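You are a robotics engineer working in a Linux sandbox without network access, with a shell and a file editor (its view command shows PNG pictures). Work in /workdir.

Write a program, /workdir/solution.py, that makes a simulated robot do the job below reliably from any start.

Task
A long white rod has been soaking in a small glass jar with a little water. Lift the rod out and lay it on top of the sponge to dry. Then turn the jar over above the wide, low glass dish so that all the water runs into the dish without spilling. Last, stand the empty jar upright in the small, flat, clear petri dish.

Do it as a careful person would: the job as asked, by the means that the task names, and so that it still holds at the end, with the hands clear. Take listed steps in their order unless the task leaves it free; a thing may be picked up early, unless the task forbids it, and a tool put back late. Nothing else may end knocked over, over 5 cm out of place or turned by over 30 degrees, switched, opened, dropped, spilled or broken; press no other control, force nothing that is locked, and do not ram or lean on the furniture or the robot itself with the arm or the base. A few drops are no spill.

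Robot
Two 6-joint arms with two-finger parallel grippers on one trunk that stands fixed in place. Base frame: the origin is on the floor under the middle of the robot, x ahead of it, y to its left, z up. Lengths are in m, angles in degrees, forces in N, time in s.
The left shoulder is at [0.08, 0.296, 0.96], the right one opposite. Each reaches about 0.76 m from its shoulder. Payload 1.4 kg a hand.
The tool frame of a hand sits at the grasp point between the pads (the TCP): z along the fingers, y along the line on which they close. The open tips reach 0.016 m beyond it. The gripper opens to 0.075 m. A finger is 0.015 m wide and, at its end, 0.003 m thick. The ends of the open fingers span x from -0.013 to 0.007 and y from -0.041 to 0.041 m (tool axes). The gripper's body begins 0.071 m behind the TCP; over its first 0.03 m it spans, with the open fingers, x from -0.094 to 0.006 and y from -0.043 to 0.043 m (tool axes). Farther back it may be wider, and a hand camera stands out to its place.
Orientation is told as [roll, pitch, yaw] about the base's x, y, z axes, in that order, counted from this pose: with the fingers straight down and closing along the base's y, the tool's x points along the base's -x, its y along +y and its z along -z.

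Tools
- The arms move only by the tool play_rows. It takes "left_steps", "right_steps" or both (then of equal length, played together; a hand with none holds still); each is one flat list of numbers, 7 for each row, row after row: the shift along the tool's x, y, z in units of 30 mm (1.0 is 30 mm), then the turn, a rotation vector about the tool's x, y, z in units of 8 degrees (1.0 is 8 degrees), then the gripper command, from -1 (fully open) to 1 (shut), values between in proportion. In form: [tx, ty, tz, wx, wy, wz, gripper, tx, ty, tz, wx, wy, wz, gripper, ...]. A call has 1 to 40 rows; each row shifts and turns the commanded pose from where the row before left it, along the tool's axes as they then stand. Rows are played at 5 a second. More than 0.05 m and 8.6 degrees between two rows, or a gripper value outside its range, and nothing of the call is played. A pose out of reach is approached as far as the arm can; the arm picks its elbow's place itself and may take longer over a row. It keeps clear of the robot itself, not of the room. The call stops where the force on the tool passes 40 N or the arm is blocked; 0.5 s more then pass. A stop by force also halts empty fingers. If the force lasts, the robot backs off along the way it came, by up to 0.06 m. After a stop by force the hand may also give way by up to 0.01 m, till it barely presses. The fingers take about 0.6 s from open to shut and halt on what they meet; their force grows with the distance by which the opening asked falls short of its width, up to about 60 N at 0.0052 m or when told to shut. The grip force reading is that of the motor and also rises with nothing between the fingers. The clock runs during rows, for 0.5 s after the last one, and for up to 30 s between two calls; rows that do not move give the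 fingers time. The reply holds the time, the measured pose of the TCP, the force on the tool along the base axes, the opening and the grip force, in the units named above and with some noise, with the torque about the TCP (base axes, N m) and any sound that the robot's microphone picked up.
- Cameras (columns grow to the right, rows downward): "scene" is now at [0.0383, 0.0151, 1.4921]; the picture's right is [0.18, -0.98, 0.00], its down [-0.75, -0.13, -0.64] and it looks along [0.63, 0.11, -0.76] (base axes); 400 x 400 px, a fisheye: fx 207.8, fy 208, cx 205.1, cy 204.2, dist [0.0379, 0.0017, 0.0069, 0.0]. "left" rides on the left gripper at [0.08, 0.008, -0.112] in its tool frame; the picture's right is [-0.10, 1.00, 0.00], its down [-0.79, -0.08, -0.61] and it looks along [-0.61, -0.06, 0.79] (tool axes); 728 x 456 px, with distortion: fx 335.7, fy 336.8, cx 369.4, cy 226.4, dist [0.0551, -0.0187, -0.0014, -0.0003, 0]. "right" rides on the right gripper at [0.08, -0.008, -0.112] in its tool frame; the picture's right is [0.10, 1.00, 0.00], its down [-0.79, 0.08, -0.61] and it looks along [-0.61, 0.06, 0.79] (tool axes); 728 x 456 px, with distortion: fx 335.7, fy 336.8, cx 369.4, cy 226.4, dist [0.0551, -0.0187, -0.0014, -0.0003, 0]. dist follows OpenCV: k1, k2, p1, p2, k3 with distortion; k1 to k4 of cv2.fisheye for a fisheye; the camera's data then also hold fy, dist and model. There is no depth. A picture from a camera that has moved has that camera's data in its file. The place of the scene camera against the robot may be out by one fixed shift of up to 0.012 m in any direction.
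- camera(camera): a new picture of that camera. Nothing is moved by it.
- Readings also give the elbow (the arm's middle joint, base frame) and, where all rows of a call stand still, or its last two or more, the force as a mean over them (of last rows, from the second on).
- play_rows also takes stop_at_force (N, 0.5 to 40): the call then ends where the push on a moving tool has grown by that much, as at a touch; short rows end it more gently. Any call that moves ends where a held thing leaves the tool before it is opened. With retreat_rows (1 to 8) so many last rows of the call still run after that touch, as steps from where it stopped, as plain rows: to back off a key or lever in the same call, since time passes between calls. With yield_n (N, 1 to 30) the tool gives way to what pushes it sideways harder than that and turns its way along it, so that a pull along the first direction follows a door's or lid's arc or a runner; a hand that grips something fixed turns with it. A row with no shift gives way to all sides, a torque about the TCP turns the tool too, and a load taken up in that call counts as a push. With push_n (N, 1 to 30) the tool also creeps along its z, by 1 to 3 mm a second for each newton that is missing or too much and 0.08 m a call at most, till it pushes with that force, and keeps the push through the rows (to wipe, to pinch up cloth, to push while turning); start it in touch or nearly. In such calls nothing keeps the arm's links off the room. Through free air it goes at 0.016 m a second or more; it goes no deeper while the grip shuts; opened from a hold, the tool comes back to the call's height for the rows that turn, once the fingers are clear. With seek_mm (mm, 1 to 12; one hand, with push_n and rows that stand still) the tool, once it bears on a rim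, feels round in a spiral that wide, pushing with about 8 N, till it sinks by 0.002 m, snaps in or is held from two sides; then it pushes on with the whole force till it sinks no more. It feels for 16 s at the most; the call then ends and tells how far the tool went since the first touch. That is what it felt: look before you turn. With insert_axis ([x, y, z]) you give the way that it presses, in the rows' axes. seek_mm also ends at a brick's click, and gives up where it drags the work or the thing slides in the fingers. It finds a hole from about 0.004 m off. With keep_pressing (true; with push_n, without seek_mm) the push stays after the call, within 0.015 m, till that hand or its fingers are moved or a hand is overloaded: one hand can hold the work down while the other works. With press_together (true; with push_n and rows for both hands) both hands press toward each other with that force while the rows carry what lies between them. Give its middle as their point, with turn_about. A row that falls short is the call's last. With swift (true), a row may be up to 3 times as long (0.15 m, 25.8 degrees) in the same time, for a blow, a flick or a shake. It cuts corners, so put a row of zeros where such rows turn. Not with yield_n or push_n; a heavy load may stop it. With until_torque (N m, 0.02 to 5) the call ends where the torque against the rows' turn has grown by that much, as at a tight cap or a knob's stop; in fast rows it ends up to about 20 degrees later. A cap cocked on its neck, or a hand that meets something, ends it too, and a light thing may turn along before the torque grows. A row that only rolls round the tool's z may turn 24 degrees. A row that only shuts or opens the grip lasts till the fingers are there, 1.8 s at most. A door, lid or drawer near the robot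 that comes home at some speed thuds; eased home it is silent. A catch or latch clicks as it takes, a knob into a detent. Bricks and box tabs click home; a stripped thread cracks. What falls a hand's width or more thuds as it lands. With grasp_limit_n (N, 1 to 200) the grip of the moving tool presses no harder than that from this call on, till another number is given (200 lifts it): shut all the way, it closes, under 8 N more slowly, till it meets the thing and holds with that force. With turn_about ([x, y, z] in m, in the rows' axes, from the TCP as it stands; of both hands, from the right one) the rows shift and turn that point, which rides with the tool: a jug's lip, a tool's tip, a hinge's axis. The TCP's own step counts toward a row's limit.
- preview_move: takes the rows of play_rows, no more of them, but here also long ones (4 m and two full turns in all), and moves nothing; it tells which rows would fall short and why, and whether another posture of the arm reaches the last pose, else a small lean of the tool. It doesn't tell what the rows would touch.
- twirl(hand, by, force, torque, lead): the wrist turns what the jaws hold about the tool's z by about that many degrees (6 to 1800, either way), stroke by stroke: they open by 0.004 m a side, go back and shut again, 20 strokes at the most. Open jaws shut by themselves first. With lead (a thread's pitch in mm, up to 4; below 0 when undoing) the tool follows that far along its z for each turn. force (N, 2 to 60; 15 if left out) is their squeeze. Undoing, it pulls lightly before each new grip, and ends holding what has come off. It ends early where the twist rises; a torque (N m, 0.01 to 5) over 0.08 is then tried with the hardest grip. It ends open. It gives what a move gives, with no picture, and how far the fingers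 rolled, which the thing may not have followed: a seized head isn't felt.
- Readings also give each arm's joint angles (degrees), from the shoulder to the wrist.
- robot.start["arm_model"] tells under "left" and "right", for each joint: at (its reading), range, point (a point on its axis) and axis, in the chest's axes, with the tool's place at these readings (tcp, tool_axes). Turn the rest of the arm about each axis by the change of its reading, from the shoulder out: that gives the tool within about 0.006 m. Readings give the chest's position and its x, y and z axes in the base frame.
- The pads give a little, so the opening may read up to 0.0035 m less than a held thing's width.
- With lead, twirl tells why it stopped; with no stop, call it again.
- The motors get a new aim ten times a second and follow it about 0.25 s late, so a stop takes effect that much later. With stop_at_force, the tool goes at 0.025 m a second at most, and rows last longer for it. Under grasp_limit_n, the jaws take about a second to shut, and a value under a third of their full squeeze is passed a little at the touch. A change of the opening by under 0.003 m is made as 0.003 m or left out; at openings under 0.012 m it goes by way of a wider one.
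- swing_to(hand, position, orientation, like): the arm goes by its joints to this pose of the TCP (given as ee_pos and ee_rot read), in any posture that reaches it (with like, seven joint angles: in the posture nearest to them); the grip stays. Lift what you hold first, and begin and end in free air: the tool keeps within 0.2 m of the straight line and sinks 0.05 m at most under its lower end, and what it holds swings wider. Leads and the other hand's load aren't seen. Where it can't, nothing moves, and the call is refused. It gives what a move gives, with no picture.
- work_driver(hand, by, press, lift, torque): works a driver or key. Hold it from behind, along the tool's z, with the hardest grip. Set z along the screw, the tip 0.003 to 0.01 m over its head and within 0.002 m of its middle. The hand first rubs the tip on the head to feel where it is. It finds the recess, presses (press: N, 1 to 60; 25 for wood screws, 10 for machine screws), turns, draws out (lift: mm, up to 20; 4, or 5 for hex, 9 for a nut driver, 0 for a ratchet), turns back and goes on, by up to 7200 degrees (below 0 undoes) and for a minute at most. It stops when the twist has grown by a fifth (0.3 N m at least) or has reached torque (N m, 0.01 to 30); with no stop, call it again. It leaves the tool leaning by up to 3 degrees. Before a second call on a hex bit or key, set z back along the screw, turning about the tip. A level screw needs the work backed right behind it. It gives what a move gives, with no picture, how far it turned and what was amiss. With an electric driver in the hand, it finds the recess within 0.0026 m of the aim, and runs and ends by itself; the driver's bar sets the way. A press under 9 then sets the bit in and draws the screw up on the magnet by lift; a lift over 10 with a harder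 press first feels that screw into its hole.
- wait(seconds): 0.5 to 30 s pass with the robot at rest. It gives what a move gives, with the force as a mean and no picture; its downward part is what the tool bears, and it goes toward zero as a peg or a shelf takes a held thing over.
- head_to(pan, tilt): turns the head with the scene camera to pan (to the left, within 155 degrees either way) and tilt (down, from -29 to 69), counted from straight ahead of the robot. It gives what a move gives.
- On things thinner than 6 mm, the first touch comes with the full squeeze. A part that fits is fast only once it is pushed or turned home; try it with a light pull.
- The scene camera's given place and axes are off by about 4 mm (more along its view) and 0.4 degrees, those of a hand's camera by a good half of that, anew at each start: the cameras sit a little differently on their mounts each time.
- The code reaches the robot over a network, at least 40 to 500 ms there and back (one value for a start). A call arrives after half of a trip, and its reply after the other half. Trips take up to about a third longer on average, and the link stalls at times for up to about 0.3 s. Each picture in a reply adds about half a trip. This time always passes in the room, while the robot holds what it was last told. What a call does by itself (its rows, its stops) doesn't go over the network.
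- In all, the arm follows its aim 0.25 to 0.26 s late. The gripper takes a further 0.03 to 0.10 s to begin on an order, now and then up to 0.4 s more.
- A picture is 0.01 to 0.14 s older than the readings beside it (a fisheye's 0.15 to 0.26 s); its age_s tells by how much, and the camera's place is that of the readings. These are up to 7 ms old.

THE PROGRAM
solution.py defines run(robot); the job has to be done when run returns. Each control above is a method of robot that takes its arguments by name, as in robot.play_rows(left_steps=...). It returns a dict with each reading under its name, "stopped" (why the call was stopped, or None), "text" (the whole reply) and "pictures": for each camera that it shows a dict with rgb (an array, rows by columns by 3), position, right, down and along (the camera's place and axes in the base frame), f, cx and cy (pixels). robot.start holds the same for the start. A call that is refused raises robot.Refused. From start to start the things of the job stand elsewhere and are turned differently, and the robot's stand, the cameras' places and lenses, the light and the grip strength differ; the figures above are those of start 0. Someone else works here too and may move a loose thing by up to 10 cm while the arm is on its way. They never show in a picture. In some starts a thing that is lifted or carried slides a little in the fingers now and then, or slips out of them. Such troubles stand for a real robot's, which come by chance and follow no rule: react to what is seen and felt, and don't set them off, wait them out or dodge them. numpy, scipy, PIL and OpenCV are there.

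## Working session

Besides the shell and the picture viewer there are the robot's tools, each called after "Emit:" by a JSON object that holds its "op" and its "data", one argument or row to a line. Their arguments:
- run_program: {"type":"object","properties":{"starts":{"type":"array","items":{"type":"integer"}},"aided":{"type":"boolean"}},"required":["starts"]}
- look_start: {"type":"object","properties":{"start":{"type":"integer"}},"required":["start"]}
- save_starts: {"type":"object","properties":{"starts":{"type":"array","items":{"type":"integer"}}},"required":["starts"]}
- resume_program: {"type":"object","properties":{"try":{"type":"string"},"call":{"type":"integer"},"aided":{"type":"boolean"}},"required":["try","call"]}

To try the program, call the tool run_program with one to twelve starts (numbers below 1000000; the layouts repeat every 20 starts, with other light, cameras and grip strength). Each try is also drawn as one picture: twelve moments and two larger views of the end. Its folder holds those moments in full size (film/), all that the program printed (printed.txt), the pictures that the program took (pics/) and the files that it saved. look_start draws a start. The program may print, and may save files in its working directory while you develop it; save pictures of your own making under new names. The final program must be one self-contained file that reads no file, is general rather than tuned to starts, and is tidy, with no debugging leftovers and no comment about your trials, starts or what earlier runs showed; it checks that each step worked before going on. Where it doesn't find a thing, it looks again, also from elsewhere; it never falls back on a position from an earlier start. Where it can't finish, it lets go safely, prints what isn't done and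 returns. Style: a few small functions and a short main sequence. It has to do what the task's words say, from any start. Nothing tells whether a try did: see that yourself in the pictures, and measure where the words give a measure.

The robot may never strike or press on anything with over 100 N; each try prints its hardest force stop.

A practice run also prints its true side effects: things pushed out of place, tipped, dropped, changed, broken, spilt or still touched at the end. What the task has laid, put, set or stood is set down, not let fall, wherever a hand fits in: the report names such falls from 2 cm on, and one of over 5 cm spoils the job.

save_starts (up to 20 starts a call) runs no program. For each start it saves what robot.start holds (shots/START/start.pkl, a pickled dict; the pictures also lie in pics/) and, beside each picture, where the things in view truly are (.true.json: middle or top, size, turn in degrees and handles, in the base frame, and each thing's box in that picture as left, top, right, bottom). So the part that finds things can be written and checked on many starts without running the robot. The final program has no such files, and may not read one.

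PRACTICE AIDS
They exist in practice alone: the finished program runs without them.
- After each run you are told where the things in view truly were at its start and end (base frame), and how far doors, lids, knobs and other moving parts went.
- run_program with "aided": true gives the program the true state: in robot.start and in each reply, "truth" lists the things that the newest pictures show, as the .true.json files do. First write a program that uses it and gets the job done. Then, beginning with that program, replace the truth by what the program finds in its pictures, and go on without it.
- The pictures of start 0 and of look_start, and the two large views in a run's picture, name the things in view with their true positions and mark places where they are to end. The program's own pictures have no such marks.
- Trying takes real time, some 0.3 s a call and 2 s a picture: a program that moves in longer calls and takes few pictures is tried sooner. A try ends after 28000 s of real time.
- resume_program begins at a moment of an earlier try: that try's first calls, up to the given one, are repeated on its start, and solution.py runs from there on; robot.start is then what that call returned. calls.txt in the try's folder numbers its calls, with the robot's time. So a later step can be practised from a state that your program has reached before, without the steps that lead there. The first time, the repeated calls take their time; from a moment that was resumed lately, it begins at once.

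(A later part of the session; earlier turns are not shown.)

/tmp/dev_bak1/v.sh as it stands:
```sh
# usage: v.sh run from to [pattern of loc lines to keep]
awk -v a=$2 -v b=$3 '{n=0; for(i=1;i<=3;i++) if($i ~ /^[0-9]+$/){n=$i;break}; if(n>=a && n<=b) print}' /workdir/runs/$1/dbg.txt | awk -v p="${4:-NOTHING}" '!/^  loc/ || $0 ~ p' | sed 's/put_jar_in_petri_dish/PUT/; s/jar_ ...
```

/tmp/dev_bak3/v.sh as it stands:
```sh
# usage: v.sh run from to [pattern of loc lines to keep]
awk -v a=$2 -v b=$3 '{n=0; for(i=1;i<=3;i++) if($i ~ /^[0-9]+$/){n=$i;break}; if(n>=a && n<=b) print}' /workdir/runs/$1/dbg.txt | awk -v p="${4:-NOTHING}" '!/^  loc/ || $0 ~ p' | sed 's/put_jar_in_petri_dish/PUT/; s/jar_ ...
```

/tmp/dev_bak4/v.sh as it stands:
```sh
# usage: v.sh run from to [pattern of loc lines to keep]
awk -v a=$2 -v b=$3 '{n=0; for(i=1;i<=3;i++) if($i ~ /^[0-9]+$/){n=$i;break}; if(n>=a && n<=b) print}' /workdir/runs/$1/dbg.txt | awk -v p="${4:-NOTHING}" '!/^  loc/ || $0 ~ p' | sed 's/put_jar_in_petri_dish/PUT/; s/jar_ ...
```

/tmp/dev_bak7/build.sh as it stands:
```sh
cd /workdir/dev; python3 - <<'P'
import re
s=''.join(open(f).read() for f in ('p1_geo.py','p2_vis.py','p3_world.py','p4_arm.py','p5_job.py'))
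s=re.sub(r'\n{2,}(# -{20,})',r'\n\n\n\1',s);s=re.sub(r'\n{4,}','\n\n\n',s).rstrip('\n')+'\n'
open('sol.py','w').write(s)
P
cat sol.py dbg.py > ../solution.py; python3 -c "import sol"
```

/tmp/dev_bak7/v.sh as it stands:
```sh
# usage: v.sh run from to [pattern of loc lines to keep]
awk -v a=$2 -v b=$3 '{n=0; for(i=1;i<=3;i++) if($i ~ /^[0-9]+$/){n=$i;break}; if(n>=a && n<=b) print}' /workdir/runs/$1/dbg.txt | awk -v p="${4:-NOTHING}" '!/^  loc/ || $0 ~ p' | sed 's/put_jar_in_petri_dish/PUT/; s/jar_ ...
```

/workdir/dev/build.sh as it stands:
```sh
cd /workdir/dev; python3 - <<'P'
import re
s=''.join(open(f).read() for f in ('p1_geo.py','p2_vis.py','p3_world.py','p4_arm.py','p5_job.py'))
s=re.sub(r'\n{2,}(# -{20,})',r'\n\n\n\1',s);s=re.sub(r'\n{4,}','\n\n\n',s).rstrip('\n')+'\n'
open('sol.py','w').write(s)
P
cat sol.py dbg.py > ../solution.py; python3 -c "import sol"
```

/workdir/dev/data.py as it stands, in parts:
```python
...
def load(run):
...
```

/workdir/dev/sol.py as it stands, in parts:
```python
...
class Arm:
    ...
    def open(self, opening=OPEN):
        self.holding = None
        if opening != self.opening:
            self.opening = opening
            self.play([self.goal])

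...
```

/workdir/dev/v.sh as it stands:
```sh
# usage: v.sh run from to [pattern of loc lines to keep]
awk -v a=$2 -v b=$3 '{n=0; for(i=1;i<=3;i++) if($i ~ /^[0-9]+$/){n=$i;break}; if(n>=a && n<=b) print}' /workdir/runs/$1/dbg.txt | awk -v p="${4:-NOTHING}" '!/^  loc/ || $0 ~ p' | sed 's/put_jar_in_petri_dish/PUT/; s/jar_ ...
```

Emit:
{"op": "run_program", "data": {
  "starts": [1010,1011,1012,1013,1014,1015,1016,1017,1018,1019]
}}

```text
start 1010: the program ran to its end; ended at 296 s after 110 calls; force stops 0; side effects: none; picture: runs/080_start1010/film.png
truly, at the start (base frame, m): white stirring rod middle [0.651, -0.029, 0.98], turned -45.0 degrees; sponge middle [0.479, 0.039, 0.896]; rod jar middle [0.636, -0.014, 0.935], turned -45.0 degrees; crystallising dish middle [0.605, 0.185, 0.922], turned 124.0 degrees; petri dish middle [0.566, -0.086, 0.887], turned 60.0 degrees; lab wipes box middle [0.545, 0.468, 1.051], turned -56.0 degrees; masking tape roll middle [0.771, -0.255, 0.904], turned -45.0 degrees
truly, at the end (base frame, m): white stirring rod middle [0.479, 0.036, 0.916], turned 49.0 degrees; sponge middle [0.479, 0.039, 0.896]; rod jar middle [0.566, -0.089, 0.939], turned -49.0 degrees; crystallising dish middle [0.605, 0.185, 0.922], turned 124.0 degrees; petri dish middle [0.566, -0.086, 0.887], turned 60.0 degrees; lab wipes box middle [0.545, 0.468, 1.051], turned -56.0 degrees

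start 1011: the program ran to its end; ended at 514 s after 200 calls; force stops 0; side effects: none; picture: runs/080_start1011/film.png
truly, at the start (base frame, m): white stirring rod middle [0.651, -0.029, 0.98], turned -45.0 degrees; sponge middle [0.483, -0.002, 0.896]; rod jar middle [0.636, -0.014, 0.935], turned -45.0 degrees; crystallising dish middle [0.592, 0.175, 0.922], turned -39.0 degrees; petri dish middle [0.589, -0.235, 0.887], turned 117.0 degrees; lab wipes box middle [0.545, 0.468, 1.051], turned -56.0 degrees; masking tape roll middle [0.771, -0.255, 0.904], turned -45.0 degrees
truly, at the end (base frame, m): white stirring rod middle [0.482, -0.008, 0.916], turned 56.0 degrees; sponge middle [0.483, -0.002, 0.896]; rod jar middle [0.585, -0.232, 0.939], turned -68.0 degrees; crystallising dish middle [0.592, 0.175, 0.922], turned -39.0 degrees; petri dish middle [0.59, -0.235, 0.887], turned 117.0 degrees; lab wipes box middle [0.545, 0.468, 1.051], turned -56.0 degrees

start 1012: the program ran to its end; ended at 282 s after 112 calls; force stops 0; side effects: none; picture: runs/080_start1012/film.png
truly, at the start (base frame, m): white stirring rod middle [0.651, -0.029, 0.98], turned -45.0 degrees; sponge middle [0.515, -0.071, 0.896]; rod jar middle [0.636, -0.014, 0.935], turned -45.0 degrees; crystallising dish middle [0.562, 0.18, 0.922], turned -45.0 degrees; petri dish middle [0.591, -0.236, 0.887], turned 128.0 degrees; lab wipes box middle [0.545, 0.468, 1.051], turned -56.0 degrees; masking tape roll middle [0.771, -0.255, 0.904], turned -45.0 degrees
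truly, at the end (base frame, m): white stirring rod middle [0.518, -0.068, 0.916], turned -171.0 degrees; sponge middle [0.513, -0.07, 0.896]; rod jar middle [0.595, -0.237, 0.939], turned -65.0 degrees; crystallising dish middle [0.562, 0.18, 0.922], turned -45.0 degrees; petri dish middle [0.593, -0.236, 0.887], turned 129.0 degrees; lab wipes box middle [0.545, 0.468, 1.051], turned -56.0 degrees

start 1013: the program ran to its end; ended at 289 s after 107 calls; force stops 0; side effects: none; picture: runs/080_start1013/film.png
truly, at the start (base frame, m): white stirring rod middle [0.616, -0.064, 0.98], turned -45.0 degrees; sponge middle [0.474, -0.082, 0.896]; rod jar middle [0.601, -0.049, 0.935], turned -45.0 degrees; crystallising dish middle [0.5, 0.161, 0.922], turned 141.0 degrees; petri dish middle [0.605, -0.195, 0.887], turned 139.0 degrees; lab wipes box middle [0.51, 0.433, 1.051], turned -56.0 degrees; masking tape roll middle [0.736, -0.29, 0.904], turned -45.0 degrees
truly, at the end (base frame, m): white stirring rod middle [0.475, -0.088, 0.916], turned 51.0 degrees; sponge middle [0.474, -0.082, 0.896]; rod jar middle [0.601, -0.199, 0.939], turned -90.0 degrees; crystallising dish middle [0.5, 0.161, 0.922], turned 141.0 degrees; petri dish middle [0.606, -0.196, 0.887], turned 140.0 degrees; lab wipes box middle [0.51, 0.433, 1.051], turned -56.0 degrees
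truly, parts that move: grey spray bottle trigger turns from 0 (shut) to 20 (open) degrees: -0 at the start, -0 to -0 on the way, -0 at the end

start 1014: the program ran to its end; ended at 311 s after 124 calls; force stops 0; side effects: none; picture: runs/080_start1014/film.png
truly, at the start (base frame, m): white stirring rod middle [0.651, -0.029, 0.98], turned -45.0 degrees; sponge middle [0.501, 0.026, 0.896]; rod jar middle [0.636, -0.014, 0.935], turned -45.0 degrees; crystallising dish middle [0.593, 0.185, 0.922], turned 134.0 degrees; petri dish middle [0.555, -0.17, 0.887], turned 35.0 degrees; lab wipes box middle [0.545, 0.468, 1.051], turned -56.0 degrees; masking tape roll middle [0.771, -0.255, 0.904], turned -45.0 degrees
truly, at the end (base frame, m): white stirring rod middle [0.499, 0.029, 0.916], turned -148.0 degrees; sponge middle [0.501, 0.026, 0.896]; rod jar middle [0.553, -0.173, 0.939], turned -58.0 degrees; crystallising dish middle [0.593, 0.185, 0.922], turned 134.0 degrees; petri dish middle [0.555, -0.17, 0.887], turned 35.0 degrees; lab wipes box middle [0.545, 0.468, 1.051], turned -56.0 degrees

start 1015: the program ran to its end; ended at 290 s after 109 calls; force stops 0; side effects: none; picture: runs/080_start1015/film.png
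truly, at the start (base frame, m): white stirring rod middle [0.616, 0.007, 0.98], turned -45.0 degrees; sponge middle [0.453, 0.075, 0.896]; rod jar middle [0.601, 0.021, 0.935], turned -45.0 degrees; crystallising dish middle [0.562, 0.2, 0.922], turned 132.0 degrees; petri dish middle [0.531, -0.111, 0.887], turned -46.0 degrees; lab wipes box middle [0.51, 0.504, 1.051], turned -56.0 degrees; masking tape roll middle [0.736, -0.22, 0.904], turned -45.0 degrees; yellow spray bottle middle [0.679, -0.607, 1.06], turned -10.0 degrees
truly, at the end (base frame, m): white stirring rod middle [0.449, 0.081, 0.916], turned -139.0 degrees; sponge middle [0.453, 0.075, 0.896]; rod jar middle [0.529, -0.112, 0.939], turned -53.0 degrees; crystallising dish middle [0.562, 0.2, 0.922], turned 132.0 degrees; petri dish middle [0.531, -0.111, 0.887], turned -46.0 degrees; lab wipes box middle [0.51, 0.504, 1.051], turned -56.0 degrees

start 1016: the program ran to its end; ended at 332 s after 114 calls; force stops 0; side effects: none; picture: runs/080_start1016/film.png
truly, at the start (base frame, m): white stirring rod middle [0.651, -0.099, 0.98], turned -45.0 degrees; sponge middle [0.52, -0.113, 0.896]; rod jar middle [0.636, -0.085, 0.935], turned -45.0 degrees; crystallising dish middle [0.586, 0.086, 0.922], turned 141.0 degrees; petri dish middle [0.552, -0.296, 0.887], turned -39.0 degrees; lab wipes box middle [0.545, 0.398, 1.051], turned -56.0 degrees; masking tape roll middle [0.771, -0.326, 0.904], turned -45.0 degrees; grey spray bottle middle [0.607, 0.573, 1.035], turned -55.0 degrees
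truly, at the end (base frame, m): white stirring rod middle [0.524, -0.116, 0.916], turned 31.0 degrees; sponge middle [0.52, -0.115, 0.896]; rod jar middle [0.542, -0.297, 0.939], turned -65.0 degrees; crystallising dish middle [0.586, 0.086, 0.922], turned 141.0 degrees; petri dish middle [0.547, -0.297, 0.887], turned -39.0 degrees; lab wipes box middle [0.545, 0.398, 1.051], turned -56.0 degrees; grey spray bottle middle [0.607, 0.573, 1.035], turned -55.0 degrees

start 1017: the program ran to its end; ended at 768 s after 292 calls; force stops 0; side effects: rod jar tipped; spilled 48 ml or g; something was spilt; picture: runs/080_start1017/film.png
truly, at the start (base frame, m): white stirring rod middle [0.651, 0.042, 0.98], turned -45.0 degrees; sponge middle [0.535, -0.008, 0.896]; rod jar middle [0.636, 0.057, 0.935], turned -45.0 degrees; crystallising dish middle [0.562, 0.251, 0.922], turned -45.0 degrees; petri dish middle [0.574, -0.164, 0.887], turned 51.0 degrees; lab wipes box middle [0.545, 0.539, 1.051], turned -56.0 degrees; masking tape roll middle [0.771, -0.184, 0.904], turned -45.0 degrees; yellow spray bottle middle [0.715, -0.571, 1.06], turned -10.0 degrees
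truly, at the end (base frame, m): white stirring rod middle [0.539, -0.015, 0.916], turned 39.0 degrees; sponge middle [0.535, -0.008, 0.896]; rod jar middle [0.612, 0.061, 0.912], turned -103.0 degrees; crystallising dish middle [0.562, 0.251, 0.922], turned -45.0 degrees; petri dish middle [0.574, -0.164, 0.887], turned 51.0 degrees; lab wipes box middle [0.545, 0.539, 1.051], turned -56.0 degrees
Not done: empty the jar into the wide dish; stand the jar in the petri dish; see that the rod still lies on the sponge (the jar wasn't found).

start 1018: the program ran to its end; ended at 414 s after 157 calls; force stops 0; side effects: none; picture: runs/080_start1018/film.png
truly, at the start (base frame, m): white stirring rod middle [0.651, -0.029, 0.98], turned -45.0 degrees; sponge middle [0.514, 0.015, 0.896]; rod jar middle [0.636, -0.014, 0.935], turned -45.0 degrees; crystallising dish middle [0.595, 0.19, 0.922], turned 137.0 degrees; petri dish middle [0.561, -0.171, 0.887], turned 51.0 degrees; lab wipes box middle [0.545, 0.468, 1.051], turned -56.0 degrees; masking tape roll middle [0.771, -0.255, 0.904], turned -45.0 degrees
truly, at the end (base frame, m): white stirring rod middle [0.514, 0.014, 0.916], turned 40.0 degrees; sponge middle [0.514, 0.015, 0.896]; rod jar middle [0.561, -0.173, 0.939], turned -58.0 degrees; crystallising dish middle [0.595, 0.19, 0.922], turned 137.0 degrees; petri dish middle [0.561, -0.171, 0.887], turned 51.0 degrees; lab wipes box middle [0.545, 0.468, 1.051], turned -56.0 degrees
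truly, parts that move: grey spray bottle trigger turns from 0 (shut) to 20 (open) degrees: -0 at the start, -0 to -0 on the way, -0 at the end

start 1019: the program ran to its end; ended at 326 s after 107 calls; force stops 0; side effects: none; picture: runs/080_start1019/film.png
truly, at the start (base frame, m): white stirring rod middle [0.616, -0.064, 0.98], turned -45.0 degrees; sponge middle [0.453, -0.042, 0.896]; rod jar middle [0.601, -0.049, 0.935], turned -45.0 degrees; crystallising dish middle [0.552, 0.122, 0.922], turned 51.0 degrees; petri dish middle [0.534, -0.19, 0.887], turned -135.0 degrees; lab wipes box middle [0.51, 0.433, 1.051], turned -56.0 degrees; masking tape roll middle [0.736, -0.29, 0.904], turned -45.0 degrees
truly, at the end (base frame, m): white stirring rod middle [0.455, -0.046, 0.916], turned 50.0 degrees; sponge middle [0.453, -0.042, 0.896]; rod jar middle [0.535, -0.19, 0.939], turned -61.0 degrees; crystallising dish middle [0.552, 0.122, 0.922], turned 51.0 degrees; petri dish middle [0.533, -0.19, 0.887], turned -135.0 degrees; lab wipes box middle [0.51, 0.433, 1.051], turned -56.0 degrees
```

```bash
cd /workdir/runs; cat 080_start1017/printed.txt; sed -n 56,84p 080_start1017/calls.txt | tr '\n' ';'; echo; ls 080_start1017/pics | sed -n 1,60p | tr '\n' ' '; echo; for s in 1011 1018; do grep -n swing 080_start$s/calls.txt | tr '\n' ';'; echo; done
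```

```text
Not done: empty the jar into the wide dish; stand the jar in the petri dish; see that the rod still lies on the sponge (the jar wasn't found).
56 141.4 s play_rows;57 143.0 s play_rows;58 143.1 s camera;59 146.2 s play_rows;60 147.8 s play_rows;61 149.5 s play_rows;62 151.1 s play_rows;63 154.3 s play_rows;64 155.9 s play_rows;65 156.1 s camera;66 159.7 s play_rows;67 162.5 s play_rows;68 162.6 s camera;69 167.6 s play_rows;70 167.7 s camera;71 172.5 s play_rows;72 172.6 s camera;73 177.1 s play_rows;74 177.9 s swing_to;75 179.5 s play_rows;76 183.0 s play_rows;77 183.1 s camera;78 184.9 s camera;79 189.4 s play_rows;80 189.6 s camera;81 191.2 s camera;82 196.2 s play_rows;83 196.3 s camera;84 198.0 s camera;
000_left.json 000_left.png 000_right.json 000_right.png 000_scene.json 000_scene.png 002_scene.json 002_scene.png 005_scene.json 005_scene.png 006_right.json 006_right.png 009_scene.json 009_scene.png 010_right.json 010_right.png 013_scene.json 013_scene.png 014_right.json 014_right.png 017_scene.json 017_scene.png 018_right.json 018_right.png 021_scene.json 021_scene.png 022_right.json 022_right.png 025_scene.json 025_scene.png 026_right.json 026_right.png 029_scene.json 029_scene.png 030_right.json 030_right.png 033_right.json 033_right.png 038_right.json 038_right.png 047_scene.json 047_scene.png 050_right.json 050_right.png 054_right.json 054_right.png 065_scene.json 065_scene.png 066_right.json 066_right.png 069_scene.json 069_scene.png 070_right.json 070_right.png 073_right.json 073_right.png 076_right.json 076_right.png 085_scene.json 085_scene.png 
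```

View /workdir/runs/080_start1017/film.png

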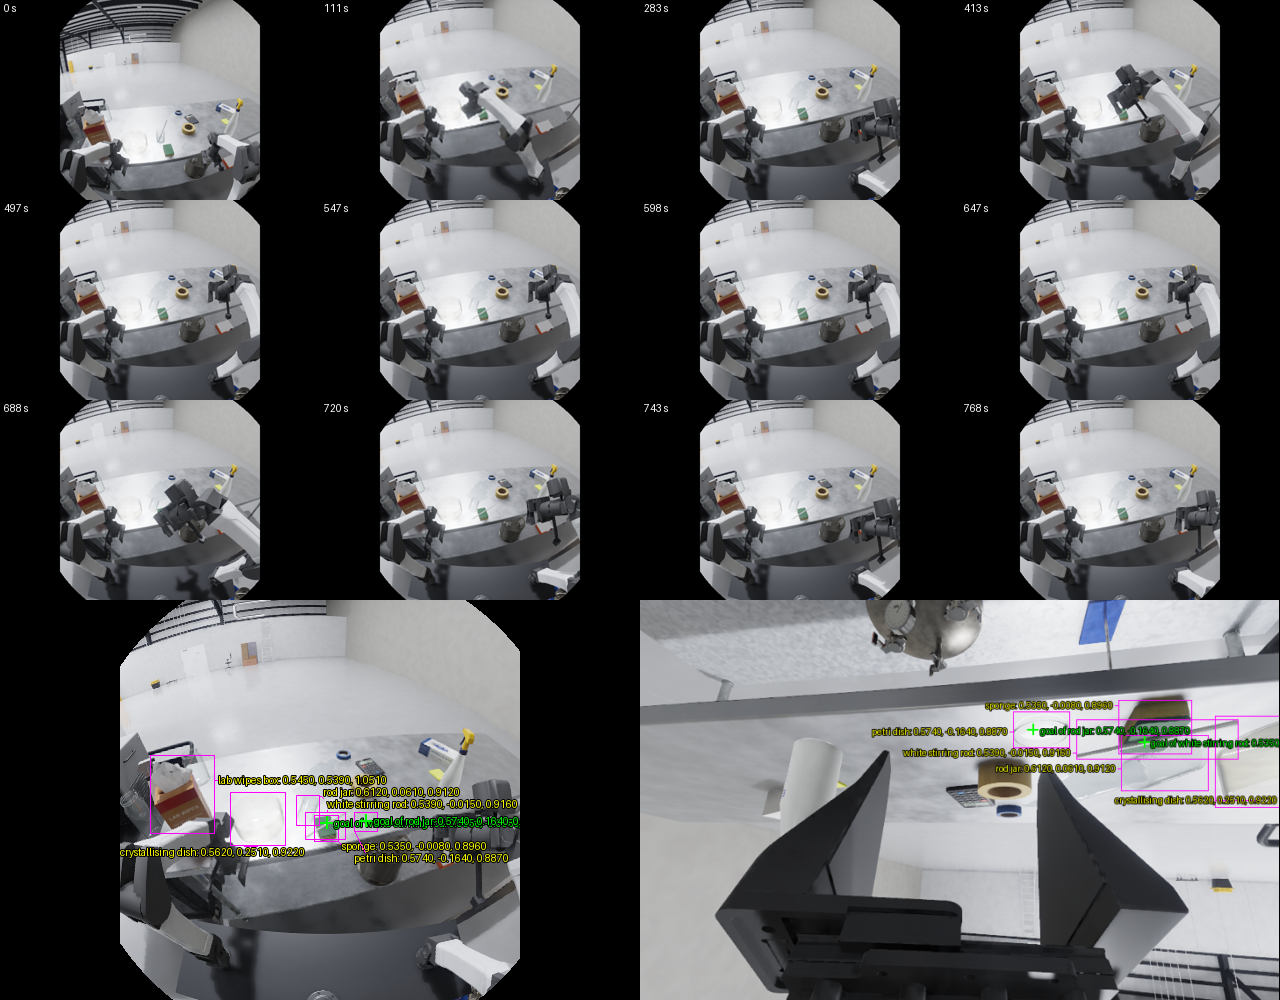

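View /workdir/runs/080_start1011/film.png

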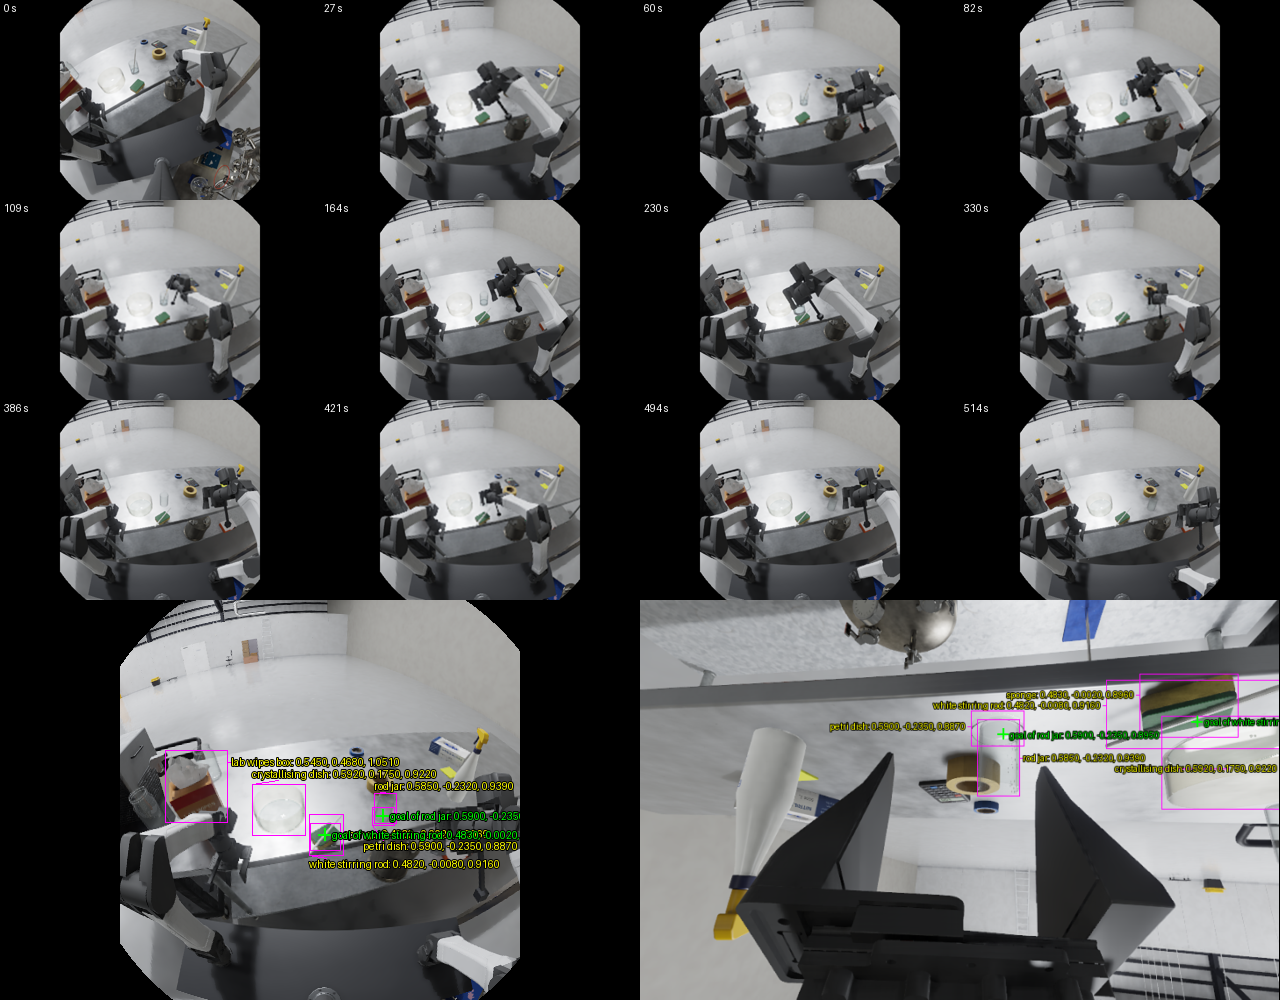

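```bash
cd /workdir/runs/080_start1017; ls pics | grep png | sed -n 22,36p | tr '\n' ' '; python3 - <<'P'
import cv2,numpy as np,json,glob
fs=sorted(glob.glob('pics/*_right.png'))
sel=[f for f in fs if 66<=int(f[5:8])<=90][:6]
ims=[]
for f in sel:
    im=cv2.imread(f)[::-1,::-1][40:456,164:564].copy();cv2.putText(im,f[5:8],(5,20),0,.6,(0,0,255),2);ims.append(im);print(f,json.load(open(f[:-3]+'json'))['position'])
while len(ims)<6: ims.append(0*ims[0])
cv2.imwrite('/tmp/m1.png',np.vstack([np.hstack(ims[:3]),np.hstack(ims[3:])]))
P
```

```text
050_right.png 054_right.png 065_scene.png 066_right.png 069_scene.png 070_right.png 073_right.png 076_right.png 085_scene.png 088_right.png 091_right.png 093_right.png 099_scene.png 100_right.png 102_scene.png pics/066_right.png [0.2537, -0.1916, 1.1523]
pics/070_right.png [0.3611, -0.1272, 1.1573]
pics/073_right.png [0.4627, -0.0657, 0.9917]
pics/076_right.png [0.4922, -0.0507, 0.9739]
pics/088_right.png [0.5281, -0.029, 0.9788]
```

View /tmp/m1.png

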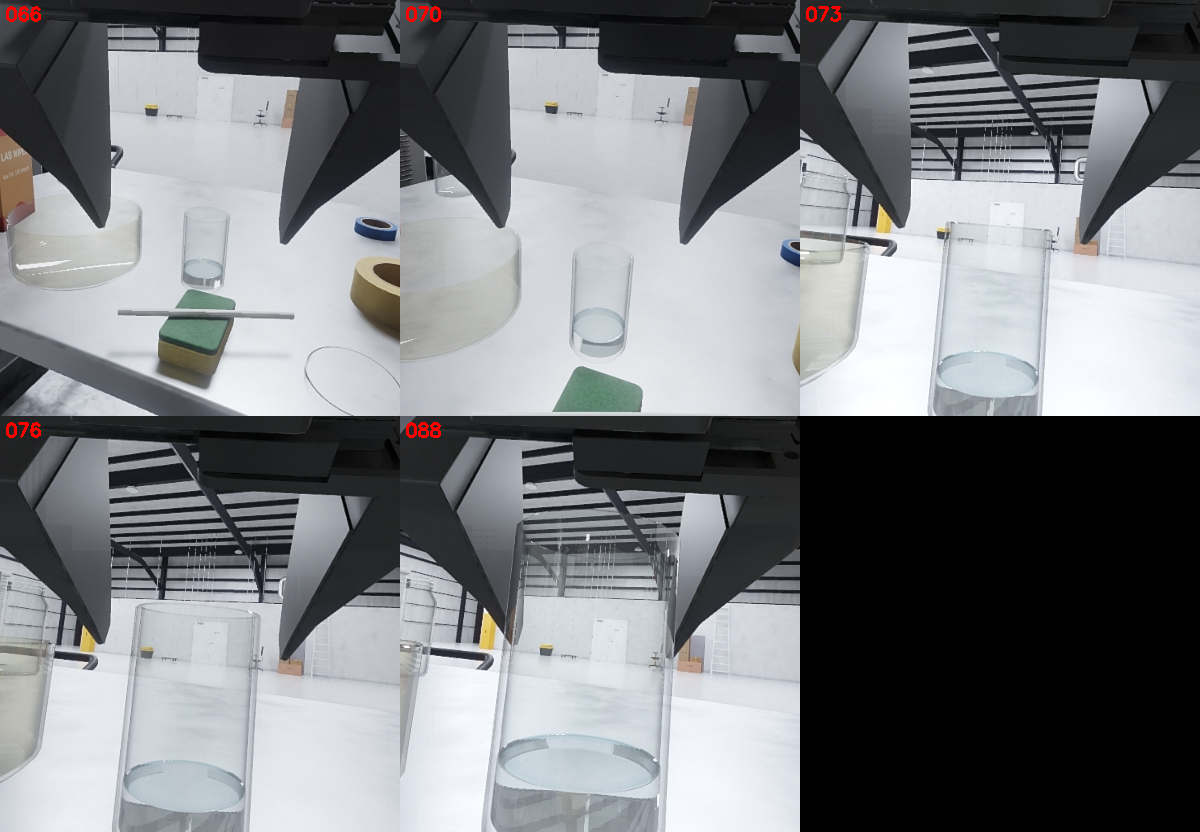

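```bash
cd /workdir/runs/080_start1017; python3 - <<'P'
import cv2,numpy as np,json,glob
ims=[]
for f in ['088_right','091_right','093_right','100_right']:
    f='pics/'+f+'.png'
    im=cv2.imread(f)[::-1,::-1][40:456,164:564].copy();cv2.putText(im,f[5:8],(5,20),0,.6,(0,0,255),2);ims.append(im);print(f,json.load(open(f[:-3]+'json'))['position'])
cv2.imwrite('/tmp/m1.png',np.hstack(ims))
P
cd /workdir/dev; sh v.sh 078_start117 60 85
```

```text
pics/088_right.png [0.5281, -0.029, 0.9788]
pics/091_right.png [0.4887, -0.0249, 0.9998]
pics/093_right.png [0.4501, -0.0194, 1.0093]
pics/100_right.png [0.2698, -0.137, 1.1527]
 ~ 60 rod jar [0.64, 0.053, 0.935] tilt 0
== 62 165.1 empty_jar>take_jar>lift_jar
 ~ 63 rod jar [0.634, 0.05, 0.956] tilt 1
== 64 172.5 empty_jar>take_jar
 gauge 64 [0.68] was 70 hold [ 6.8 3. 69.5] pitch 32.1 roll 0.1 jar at [0.638 0.048 0.959] tilt 0.1 gap 0.0633
== 65 172.5 empty_jar>pour>carry
 ~ 65 rod jar [0.594, 0.062, 0.979] tilt 1
 gauge 66 [0.63] was 70 hold [ 6.9 3.1 68.9] pitch 32.2 roll 0.1 jar at [0.598 0.06 0.982] tilt 0.4 gap 0.0633
 ~ 67 rod jar [0.552, 0.074, 0.984] tilt 1
 gauge 68 [0.55] was 70 hold [ 6.6 2.9 69.4] pitch 32.2 roll 0.1 jar at [0.555 0.073 0.988] tilt 0.2 gap 0.0633
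 ~ 69 rod jar [0.508, 0.084, 0.994] tilt 1
 gauge 70 [0.52] was 70 hold [ 7. 3.2 69.1] pitch 32.5 roll 0.0 jar at [0.511 0.083 0.998] tilt 0.6 gap 0.0633
== 71 189.0 empty_jar>pour
 ~ 72 rod jar [0.502, 0.089, 1.104] tilt 1
 ~ 73 rod jar [0.571, 0.168, 1.055] tilt 45
 ~ 74 rod jar [0.571, 0.166, 1.061] tilt 45
 settle 73 1 left [-1.6 1.1 -4.6] q [ 44. 53. 34. 24. 5. -50.]
 ~ 76 rod jar [0.594, 0.197, 1.051] tilt 99
 ~ 77 rod jar [0.565, 0.215, 1.141] tilt 135
 ~ 79 rod jar [0.503, 0.154, 1.051] tilt 1
== 80 229.6 PUT>find>spot><genexpr>
 ~ 80 rod jar [0.371, -0.22, 1.094] tilt 22
== 83 235.3 PUT>stand_jar>hover
 ~ 83 rod jar [0.574, -0.171, 1.01] tilt 1
== 84 243.7 PUT>stand_jar
 ~ 85 rod jar [0.575, -0.168, 1.011] tilt 1
 settle 83 2 left [-0.6 -0.2 0.5] q [14. 18. 91. 12. 2. -0.]
```

View /tmp/m1.png

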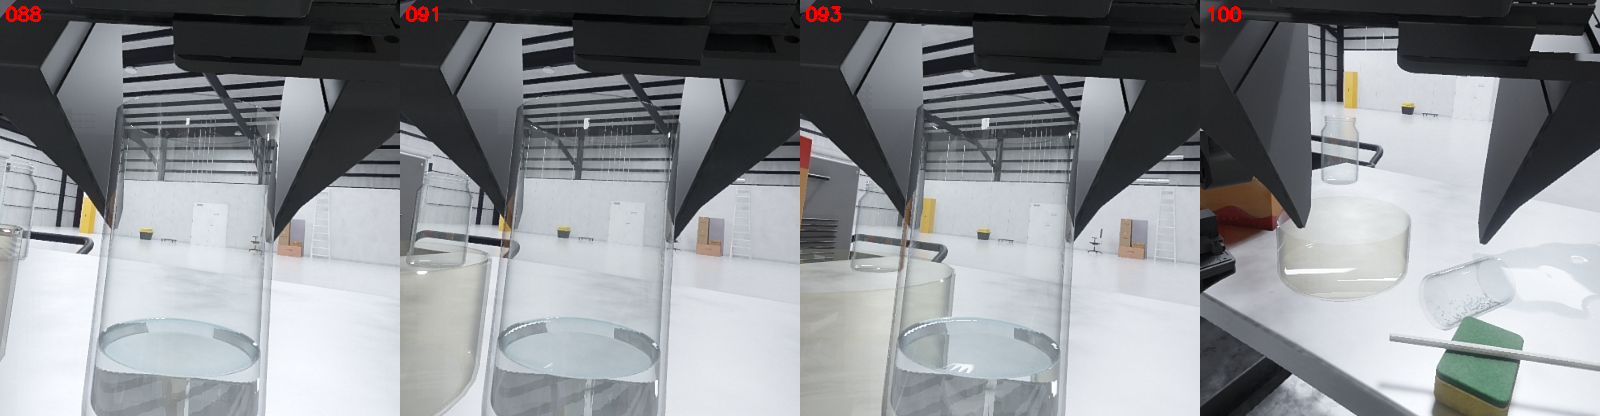

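```bash
cd /workdir/dev; sh build.sh; cmp sol.py /tmp/final_080.py && echo same
```

```text
same
```

Emit:
{"op": "run_program", "data": {
  "starts": [300,301,302,303,304,305,306,307,308,309,310,311],
  "aided": true
}}

```text
start 300: the program ran to its end; ended at 292 s after 109 calls; force stops 0; side effects: none; picture: runs/081_start300/film.png
truly, at the start (base frame, m): white stirring rod middle [0.616, -0.064, 0.98], turned -45.0 degrees; sponge middle [0.492, -0.116, 0.896]; rod jar middle [0.601, -0.049, 0.935], turned -45.0 degrees; crystallising dish middle [0.506, 0.144, 0.922], turned 50.0 degrees; petri dish middle [0.618, -0.192, 0.887], turned 109.0 degrees; lab wipes box middle [0.51, 0.433, 1.051], turned -56.0 degrees; masking tape roll middle [0.736, -0.29, 0.904], turned -45.0 degrees
truly, at the end (base frame, m): white stirring rod middle [0.492, -0.113, 0.916], turned -170.0 degrees; sponge middle [0.492, -0.116, 0.896]; rod jar middle [0.542, -0.265, 0.939], turned -66.0 degrees; crystallising dish middle [0.506, 0.144, 0.922], turned 50.0 degrees; petri dish middle [0.548, -0.262, 0.887], turned 109.0 degrees; lab wipes box middle [0.51, 0.433, 1.051], turned -56.0 degrees

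start 301: the program ran to its end; ended at 288 s after 110 calls; force stops 0; side effects: none; picture: runs/081_start301/film.png
truly, at the start (base frame, m): white stirring rod middle [0.651, -0.029, 0.98], turned -45.0 degrees; sponge middle [0.513, 0.01, 0.896]; rod jar middle [0.636, -0.014, 0.935], turned -45.0 degrees; crystallising dish middle [0.59, 0.185, 0.922], turned -127.0 degrees; petri dish middle [0.652, -0.175, 0.887], turned -57.0 degrees; lab wipes box middle [0.545, 0.468, 1.051], turned -56.0 degrees; masking tape roll middle [0.771, -0.255, 0.904], turned -45.0 degrees
truly, at the end (base frame, m): white stirring rod middle [0.511, 0.014, 0.916], turned -150.0 degrees; sponge middle [0.513, 0.01, 0.896]; rod jar middle [0.655, -0.175, 0.939], turned -60.0 degrees; crystallising dish middle [0.59, 0.185, 0.922], turned -127.0 degrees; petri dish middle [0.655, -0.175, 0.887], turned -57.0 degrees; lab wipes box middle [0.545, 0.468, 1.051], turned -56.0 degrees
truly, parts that move: grey spray bottle trigger turns from 0 (shut) to 20 (open) degrees: -0 at the start, -0 to -0 on the way, -0 at the end

start 302: the program ran to its end; ended at 383 s after 156 calls; force stops 0; side effects: none; picture: runs/081_start302/film.png
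truly, at the start (base frame, m): white stirring rod middle [0.651, -0.029, 0.98], turned -45.0 degrees; sponge middle [0.583, -0.146, 0.896]; rod jar middle [0.636, -0.014, 0.935], turned -45.0 degrees; crystallising dish middle [0.583, 0.156, 0.922], turned -42.0 degrees; petri dish middle [0.728, -0.108, 0.887], turned 132.0 degrees; lab wipes box middle [0.545, 0.468, 1.051], turned -56.0 degrees; masking tape roll middle [0.771, -0.255, 0.904], turned -45.0 degrees
truly, at the end (base frame, m): white stirring rod middle [0.585, -0.158, 0.916], turned 28.0 degrees; sponge middle [0.583, -0.147, 0.896]; rod jar middle [0.732, -0.108, 0.939], turned -50.0 degrees; crystallising dish middle [0.583, 0.156, 0.922], turned -42.0 degrees; petri dish middle [0.73, -0.108, 0.887], turned 132.0 degrees; lab wipes box middle [0.545, 0.468, 1.051], turned -56.0 degrees

start 303: the program ran to its end; ended at 477 s after 185 calls; force stops 0; side effects: none; picture: runs/081_start303/film.png
truly, at the start (base frame, m): white stirring rod middle [0.686, 0.007, 0.98], turned -45.0 degrees; sponge middle [0.584, -0.048, 0.896]; rod jar middle [0.672, 0.021, 0.935], turned -45.0 degrees; crystallising dish middle [0.658, 0.223, 0.922], turned 50.0 degrees; petri dish middle [0.627, -0.176, 0.887], turned 38.0 degrees; lab wipes box middle [0.581, 0.504, 1.051], turned -56.0 degrees; masking tape roll middle [0.806, -0.22, 0.904], turned -45.0 degrees
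truly, at the end (base frame, m): white stirring rod middle [0.585, -0.05, 0.917], turned 50.0 degrees; sponge middle [0.584, -0.048, 0.896]; rod jar middle [0.624, -0.176, 0.939], turned -60.0 degrees; crystallising dish middle [0.658, 0.223, 0.922], turned 50.0 degrees; petri dish middle [0.627, -0.176, 0.887], turned 38.0 degrees; lab wipes box middle [0.581, 0.504, 1.051], turned -56.0 degrees
trouble at 53 the jar can't be taken to its next place
trouble at 120 the jar can't be taken to its next place

start 304: the program ran to its end; ended at 306 s after 117 calls; force stops 0; side effects: none; picture: runs/081_start304/film.png
truly, at the start (base frame, m): white stirring rod middle [0.651, -0.029, 0.98], turned -45.0 degrees; sponge middle [0.501, 0.001, 0.896]; rod jar middle [0.636, -0.014, 0.935], turned -45.0 degrees; crystallising dish middle [0.596, 0.185, 0.922], turned 30.0 degrees; petri dish middle [0.553, -0.177, 0.887], turned 48.0 degrees; lab wipes box middle [0.545, 0.468, 1.051], turned -56.0 degrees; masking tape roll middle [0.771, -0.255, 0.904], turned -45.0 degrees
truly, at the end (base frame, m): white stirring rod middle [0.501, -0.004, 0.916], turned 50.0 degrees; sponge middle [0.501, 0.001, 0.896]; rod jar middle [0.555, -0.177, 0.939], turned -61.0 degrees; crystallising dish middle [0.596, 0.185, 0.922], turned 30.0 degrees; petri dish middle [0.553, -0.177, 0.887], turned 48.0 degrees; lab wipes box middle [0.545, 0.468, 1.051], turned -56.0 degrees

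start 305: the program ran to its end; ended at 325 s after 110 calls; force stops 0; side effects: none; picture: runs/081_start305/film.png
truly, at the start (base frame, m): white stirring rod middle [0.651, -0.029, 0.98], turned -45.0 degrees; sponge middle [0.515, -0.084, 0.896]; rod jar middle [0.636, -0.014, 0.935], turned -45.0 degrees; crystallising dish middle [0.602, 0.195, 0.922], turned -37.0 degrees; petri dish middle [0.632, -0.16, 0.887], turned -132.0 degrees; lab wipes box middle [0.545, 0.468, 1.051], turned -56.0 degrees; masking tape roll middle [0.771, -0.255, 0.904], turned -45.0 degrees
truly, at the end (base frame, m): white stirring rod middle [0.517, -0.078, 0.916], turned -169.0 degrees; sponge middle [0.515, -0.084, 0.896]; rod jar middle [0.635, -0.16, 0.939], turned -58.0 degrees; crystallising dish middle [0.602, 0.195, 0.922], turned -37.0 degrees; petri dish middle [0.631, -0.16, 0.887], turned -132.0 degrees; lab wipes box middle [0.545, 0.468, 1.051], turned -56.0 degrees
truly, parts that move: grey spray bottle trigger turns from 0 (shut) to 20 (open) degrees: -0 at the start, -0 to -0 on the way, -0 at the end

start 306: the program ran to its end; ended at 286 s after 109 calls; force stops 0; side effects: none; picture: runs/081_start306/film.png
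truly, at the start (base frame, m): white stirring rod middle [0.651, -0.099, 0.98], turned -45.0 degrees; sponge middle [0.503, -0.075, 0.896]; rod jar middle [0.636, -0.085, 0.935], turned -45.0 degrees; crystallising dish middle [0.562, 0.109, 0.922], turned -45.0 degrees; petri dish middle [0.549, -0.258, 0.887], turned 30.0 degrees; lab wipes box middle [0.545, 0.398, 1.051], turned -56.0 degrees; masking tape roll middle [0.771, -0.326, 0.904], turned -45.0 degrees; grey spray bottle middle [0.607, 0.573, 1.035], turned -55.0 degrees
truly, at the end (base frame, m): white stirring rod middle [0.509, -0.08, 0.916], turned 51.0 degrees; sponge middle [0.503, -0.075, 0.896]; rod jar middle [0.547, -0.259, 0.939], turned -68.0 degrees; crystallising dish middle [0.562, 0.109, 0.922], turned -45.0 degrees; petri dish middle [0.549, -0.258, 0.887], turned 30.0 degrees; lab wipes box middle [0.545, 0.398, 1.051], turned -56.0 degrees; grey spray bottle middle [0.607, 0.573, 1.035], turned -55.0 degrees
truly, parts that move: grey spray bottle trigger turns from 0 (shut) to 20 (open) degrees: -0 at the start, -0 to -0 on the way, -0 at the end

start 307: the program ran to its end; ended at 300 s after 110 calls; force stops 0; side effects: none; picture: runs/081_start307/film.png
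truly, at the start (base frame, m): white stirring rod middle [0.651, -0.029, 0.98], turned -45.0 degrees; sponge middle [0.532, -0.124, 0.896]; rod jar middle [0.636, -0.014, 0.935], turned -45.0 degrees; crystallising dish middle [0.562, 0.18, 0.922], turned -45.0 degrees; petri dish middle [0.674, -0.172, 0.887], turned 118.0 degrees; lab wipes box middle [0.545, 0.468, 1.051], turned -56.0 degrees; masking tape roll middle [0.771, -0.255, 0.904], turned -45.0 degrees
truly, at the end (base frame, m): white stirring rod middle [0.531, -0.12, 0.916], turned -168.0 degrees; sponge middle [0.532, -0.124, 0.896]; rod jar middle [0.68, -0.171, 0.939], turned -60.0 degrees; crystallising dish middle [0.562, 0.18, 0.922], turned -45.0 degrees; petri dish middle [0.678, -0.171, 0.887], turned 118.0 degrees; lab wipes box middle [0.545, 0.468, 1.051], turned -56.0 degrees
truly, parts that move: grey spray bottle trigger turns from 0 (shut) to 20 (open) degrees: -0 at the start, -0 to -0 on the way, -0 at the end

start 308: the program ran to its end; ended at 292 s after 118 calls; force stops 0; side effects: none; picture: runs/081_start308/film.png
truly, at the start (base frame, m): white stirring rod middle [0.686, -0.064, 0.98], turned -45.0 degrees; sponge middle [0.576, -0.098, 0.896]; rod jar middle [0.672, -0.049, 0.935], turned -45.0 degrees; crystallising dish middle [0.63, 0.125, 0.922], turned 48.0 degrees; petri dish middle [0.634, -0.247, 0.887], turned -110.0 degrees; lab wipes box middle [0.581, 0.433, 1.051], turned -56.0 degrees; masking tape roll middle [0.806, -0.29, 0.904], turned -45.0 degrees
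truly, at the end (base frame, m): white stirring rod middle [0.574, -0.095, 0.916], turned -179.0 degrees; sponge middle [0.576, -0.098, 0.896]; rod jar middle [0.635, -0.246, 0.939], turned -63.0 degrees; crystallising dish middle [0.63, 0.125, 0.922], turned 47.0 degrees; petri dish middle [0.635, -0.247, 0.887], turned -110.0 degrees; lab wipes box middle [0.581, 0.433, 1.051], turned -56.0 degrees

start 309: the program ran to its end; ended at 315 s after 114 calls; force stops 0; side effects: none; picture: runs/081_start309/film.png
truly, at the start (base frame, m): white stirring rod middle [0.651, -0.029, 0.98], turned -45.0 degrees; sponge middle [0.499, -0.022, 0.896]; rod jar middle [0.636, -0.014, 0.935], turned -45.0 degrees; crystallising dish middle [0.562, 0.18, 0.922], turned -45.0 degrees; petri dish middle [0.552, -0.19, 0.887], turned 123.0 degrees; lab wipes box middle [0.545, 0.468, 1.051], turned -56.0 degrees; masking tape roll middle [0.771, -0.255, 0.904], turned -45.0 degrees
truly, at the end (base frame, m): white stirring rod middle [0.492, -0.023, 0.916], turned -119.0 degrees; sponge middle [0.496, -0.022, 0.896]; rod jar middle [0.552, -0.189, 0.939], turned -68.0 degrees; crystallising dish middle [0.562, 0.18, 0.922], turned -45.0 degrees; petri dish middle [0.552, -0.19, 0.887], turned 123.0 degrees; lab wipes box middle [0.545, 0.468, 1.051], turned -56.0 degrees

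start 310: the program ran to its end; ended at 478 s after 178 calls; force stops 0; side effects: none; picture: runs/081_start310/film.png
truly, at the start (base frame, m): white stirring rod middle [0.651, -0.029, 0.98], turned -45.0 degrees; sponge middle [0.479, 0.039, 0.896]; rod jar middle [0.636, -0.014, 0.935], turned -45.0 degrees; crystallising dish middle [0.605, 0.185, 0.922], turned 124.0 degrees; petri dish middle [0.566, -0.086, 0.887], turned 60.0 degrees; lab wipes box middle [0.545, 0.468, 1.051], turned -56.0 degrees; masking tape roll middle [0.771, -0.255, 0.904], turned -45.0 degrees
truly, at the end (base frame, m): white stirring rod middle [0.483, 0.032, 0.916], turned 49.0 degrees; sponge middle [0.479, 0.039, 0.896]; rod jar middle [0.57, -0.086, 0.939], turned -53.0 degrees; crystallising dish middle [0.605, 0.185, 0.922], turned 124.0 degrees; petri dish middle [0.565, -0.086, 0.887], turned 60.0 degrees; lab wipes box middle [0.545, 0.468, 1.051], turned -56.0 degrees
trouble at 56 the jar can't be taken to its next place

start 311: the program ran to its end; ended at 312 s after 117 calls; force stops 0; side effects: none; picture: runs/081_start311/film.png
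truly, at the start (base frame, m): white stirring rod middle [0.651, -0.029, 0.98], turned -45.0 degrees; sponge middle [0.483, -0.002, 0.896]; rod jar middle [0.636, -0.014, 0.935], turned -45.0 degrees; crystallising dish middle [0.592, 0.175, 0.922], turned -39.0 degrees; petri dish middle [0.589, -0.235, 0.887], turned 117.0 degrees; lab wipes box middle [0.545, 0.468, 1.051], turned -56.0 degrees; masking tape roll middle [0.771, -0.255, 0.904], turned -45.0 degrees
truly, at the end (base frame, m): white stirring rod middle [0.486, -0.004, 0.916], turned 59.0 degrees; sponge middle [0.483, -0.002, 0.896]; rod jar middle [0.587, -0.236, 0.939], turned -68.0 degrees; crystallising dish middle [0.592, 0.175, 0.922], turned -39.0 degrees; petri dish middle [0.589, -0.236, 0.887], turned 117.0 degrees; lab wipes box middle [0.545, 0.468, 1.051], turned -56.0 degrees
```

```bash
cd /workdir/dev; grep -n -B3 -A3 "~.*tri dish" ../runs/081_start300/dbg.txt | cut -c1-150 | head -40; echo; sh v.sh 081_start310 50 185 | grep -v "settle\|gauge\|lower" | head -70
```

```text
79-    ~ 40 ring rod [0.491, -0.113, 0.92] tilt 91
80-  settle 40 0 left [0.2 0.5 0.5] q [ 9. 28. 85. 51. -0. 88.]
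81-    ~ 41 ring rod [0.492, -0.113, 0.916] tilt 90
82:    ~ 41 tri dish [0.547, -0.262, 0.887] tilt 0
83-== 44 107.6 rod_is_drying>find_rod>spot><genexpr>
84-  loc 46 scene sponge OK [0.74, 0.73] [ 0.494 -0.117  1.534] [ 2. -1.]
85-  loc 46 scene dish OK [0.71, 0.72] [0.507 0.144] [ 1. -0.]

== 50 119.8 rod_is_drying>find_rod>spot><genexpr>
== 54 127.1 empty_jar>take_jar>find>spot><genexpr>
TROUBLE 56 the jar can't be taken to its next place
== 57 134.7 start_afresh>park
== 58 168.9 empty_jar>take_jar>find>spot><genexpr>
== 61 174.5 empty_jar>take_jar
== 63 186.7 empty_jar>take_jar>look_again>find>spot><genexpr>
== 66 191.1 empty_jar>take_jar>look_again
== 67 198.5 empty_jar>take_jar
 ~ 75 rod jar [0.637, -0.012, 0.935] tilt 0
== 77 217.0 empty_jar>take_jar>lift_jar
 ~ 78 rod jar [0.636, -0.011, 0.961] tilt 1
== 79 223.7 empty_jar>take_jar
== 80 223.7 empty_jar>pour>carry
 ~ 80 rod jar [0.604, 0.002, 0.958] tilt 1
 ~ 82 rod jar [0.57, 0.017, 0.999] tilt 1
 ~ 84 rod jar [0.538, 0.029, 1.001] tilt 1
== 86 238.1 empty_jar>pour
== 87 238.1 empty_jar>pour>look_again>find>spot><genexpr>
 ~ 87 rod jar [0.403, 0.227, 1.099] tilt 17
 ~ 90 rod jar [0.327, 0.181, 1.12] tilt 17
== 93 252.1 empty_jar>pour>look_again
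 ~ 93 rod jar [0.539, 0.029, 1.002] tilt 1
== 94 260.1 empty_jar>pour
 ~ 94 rod jar [0.54, 0.029, 1.115] tilt 6
 ~ 95 rod jar [0.621, 0.128, 1.066] tilt 45
 ~ 97 rod jar [0.624, 0.133, 1.06] tilt 97
 ~ 98 rod jar [0.624, 0.155, 1.109] tilt 119
 ~ 100 rod jar [0.606, 0.17, 1.065] tilt 6
== 101 293.3 PUT>find>spot><genexpr>
 ~ 101 rod jar [0.404, 0.039, 1.1] tilt 17
== 104 298.2 PUT>stand_jar>hover
 ~ 104 rod jar [0.563, -0.084, 1.013] tilt 1
== 105 306.3 PUT>stand_jar
 ~ 105 rod jar [0.563, -0.085, 1.005] tilt 1
 ~ 106 rod jar [0.564, -0.083, 1.011] tilt 1
 ~ 108 rod jar [0.569, -0.087, 1.003] tilt 1
 ~ 109 rod jar [0.568, -0.086, 0.988] tilt 1
 ~ 110 rod jar [0.568, -0.086, 0.982] tilt 1
 ~ 111 rod jar [0.569, -0.086, 0.973] tilt 1
 ~ 112 rod jar [0.568, -0.086, 0.97] tilt 1
 ~ 113 rod jar [0.568, -0.086, 0.96] tilt 1
 ~ 114 rod jar [0.569, -0.086, 0.954] tilt 1
== 115 328.6 PUT>stand_jar
 ~ 116 rod jar [0.568, -0.084, 0.948] tilt 1
 ~ 117 rod jar [0.568, -0.085, 0.94] tilt 0
 ~ 118 rod jar [0.571, -0.087, 0.939] tilt 1
== 119 336.8 PUT>stand_jar>set_down>set_down
 ~ 121 rod jar [0.569, -0.086, 0.939] tilt 0
 stands 121 1.6
== 122 344.6 PUT>stand_jar>release_jar
== 124 349.9 IS_IN>find>spot><genexpr>
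== 139 378.2 IS_IN>find>spot
== 145 393.2 IS_IN>find>spot><genexpr>
== 154 413.7 IS_IN>find>spot
== 157 420.7 IS_IN>find>spot><genexpr>
== 166 441.2 IS_IN>find>spot
== 172 456.2 IS_IN>find>spot><genexpr>
== 175 464.0 rod_is_drying>find_rod>spot><genexpr>
== 178 470.4 park
```

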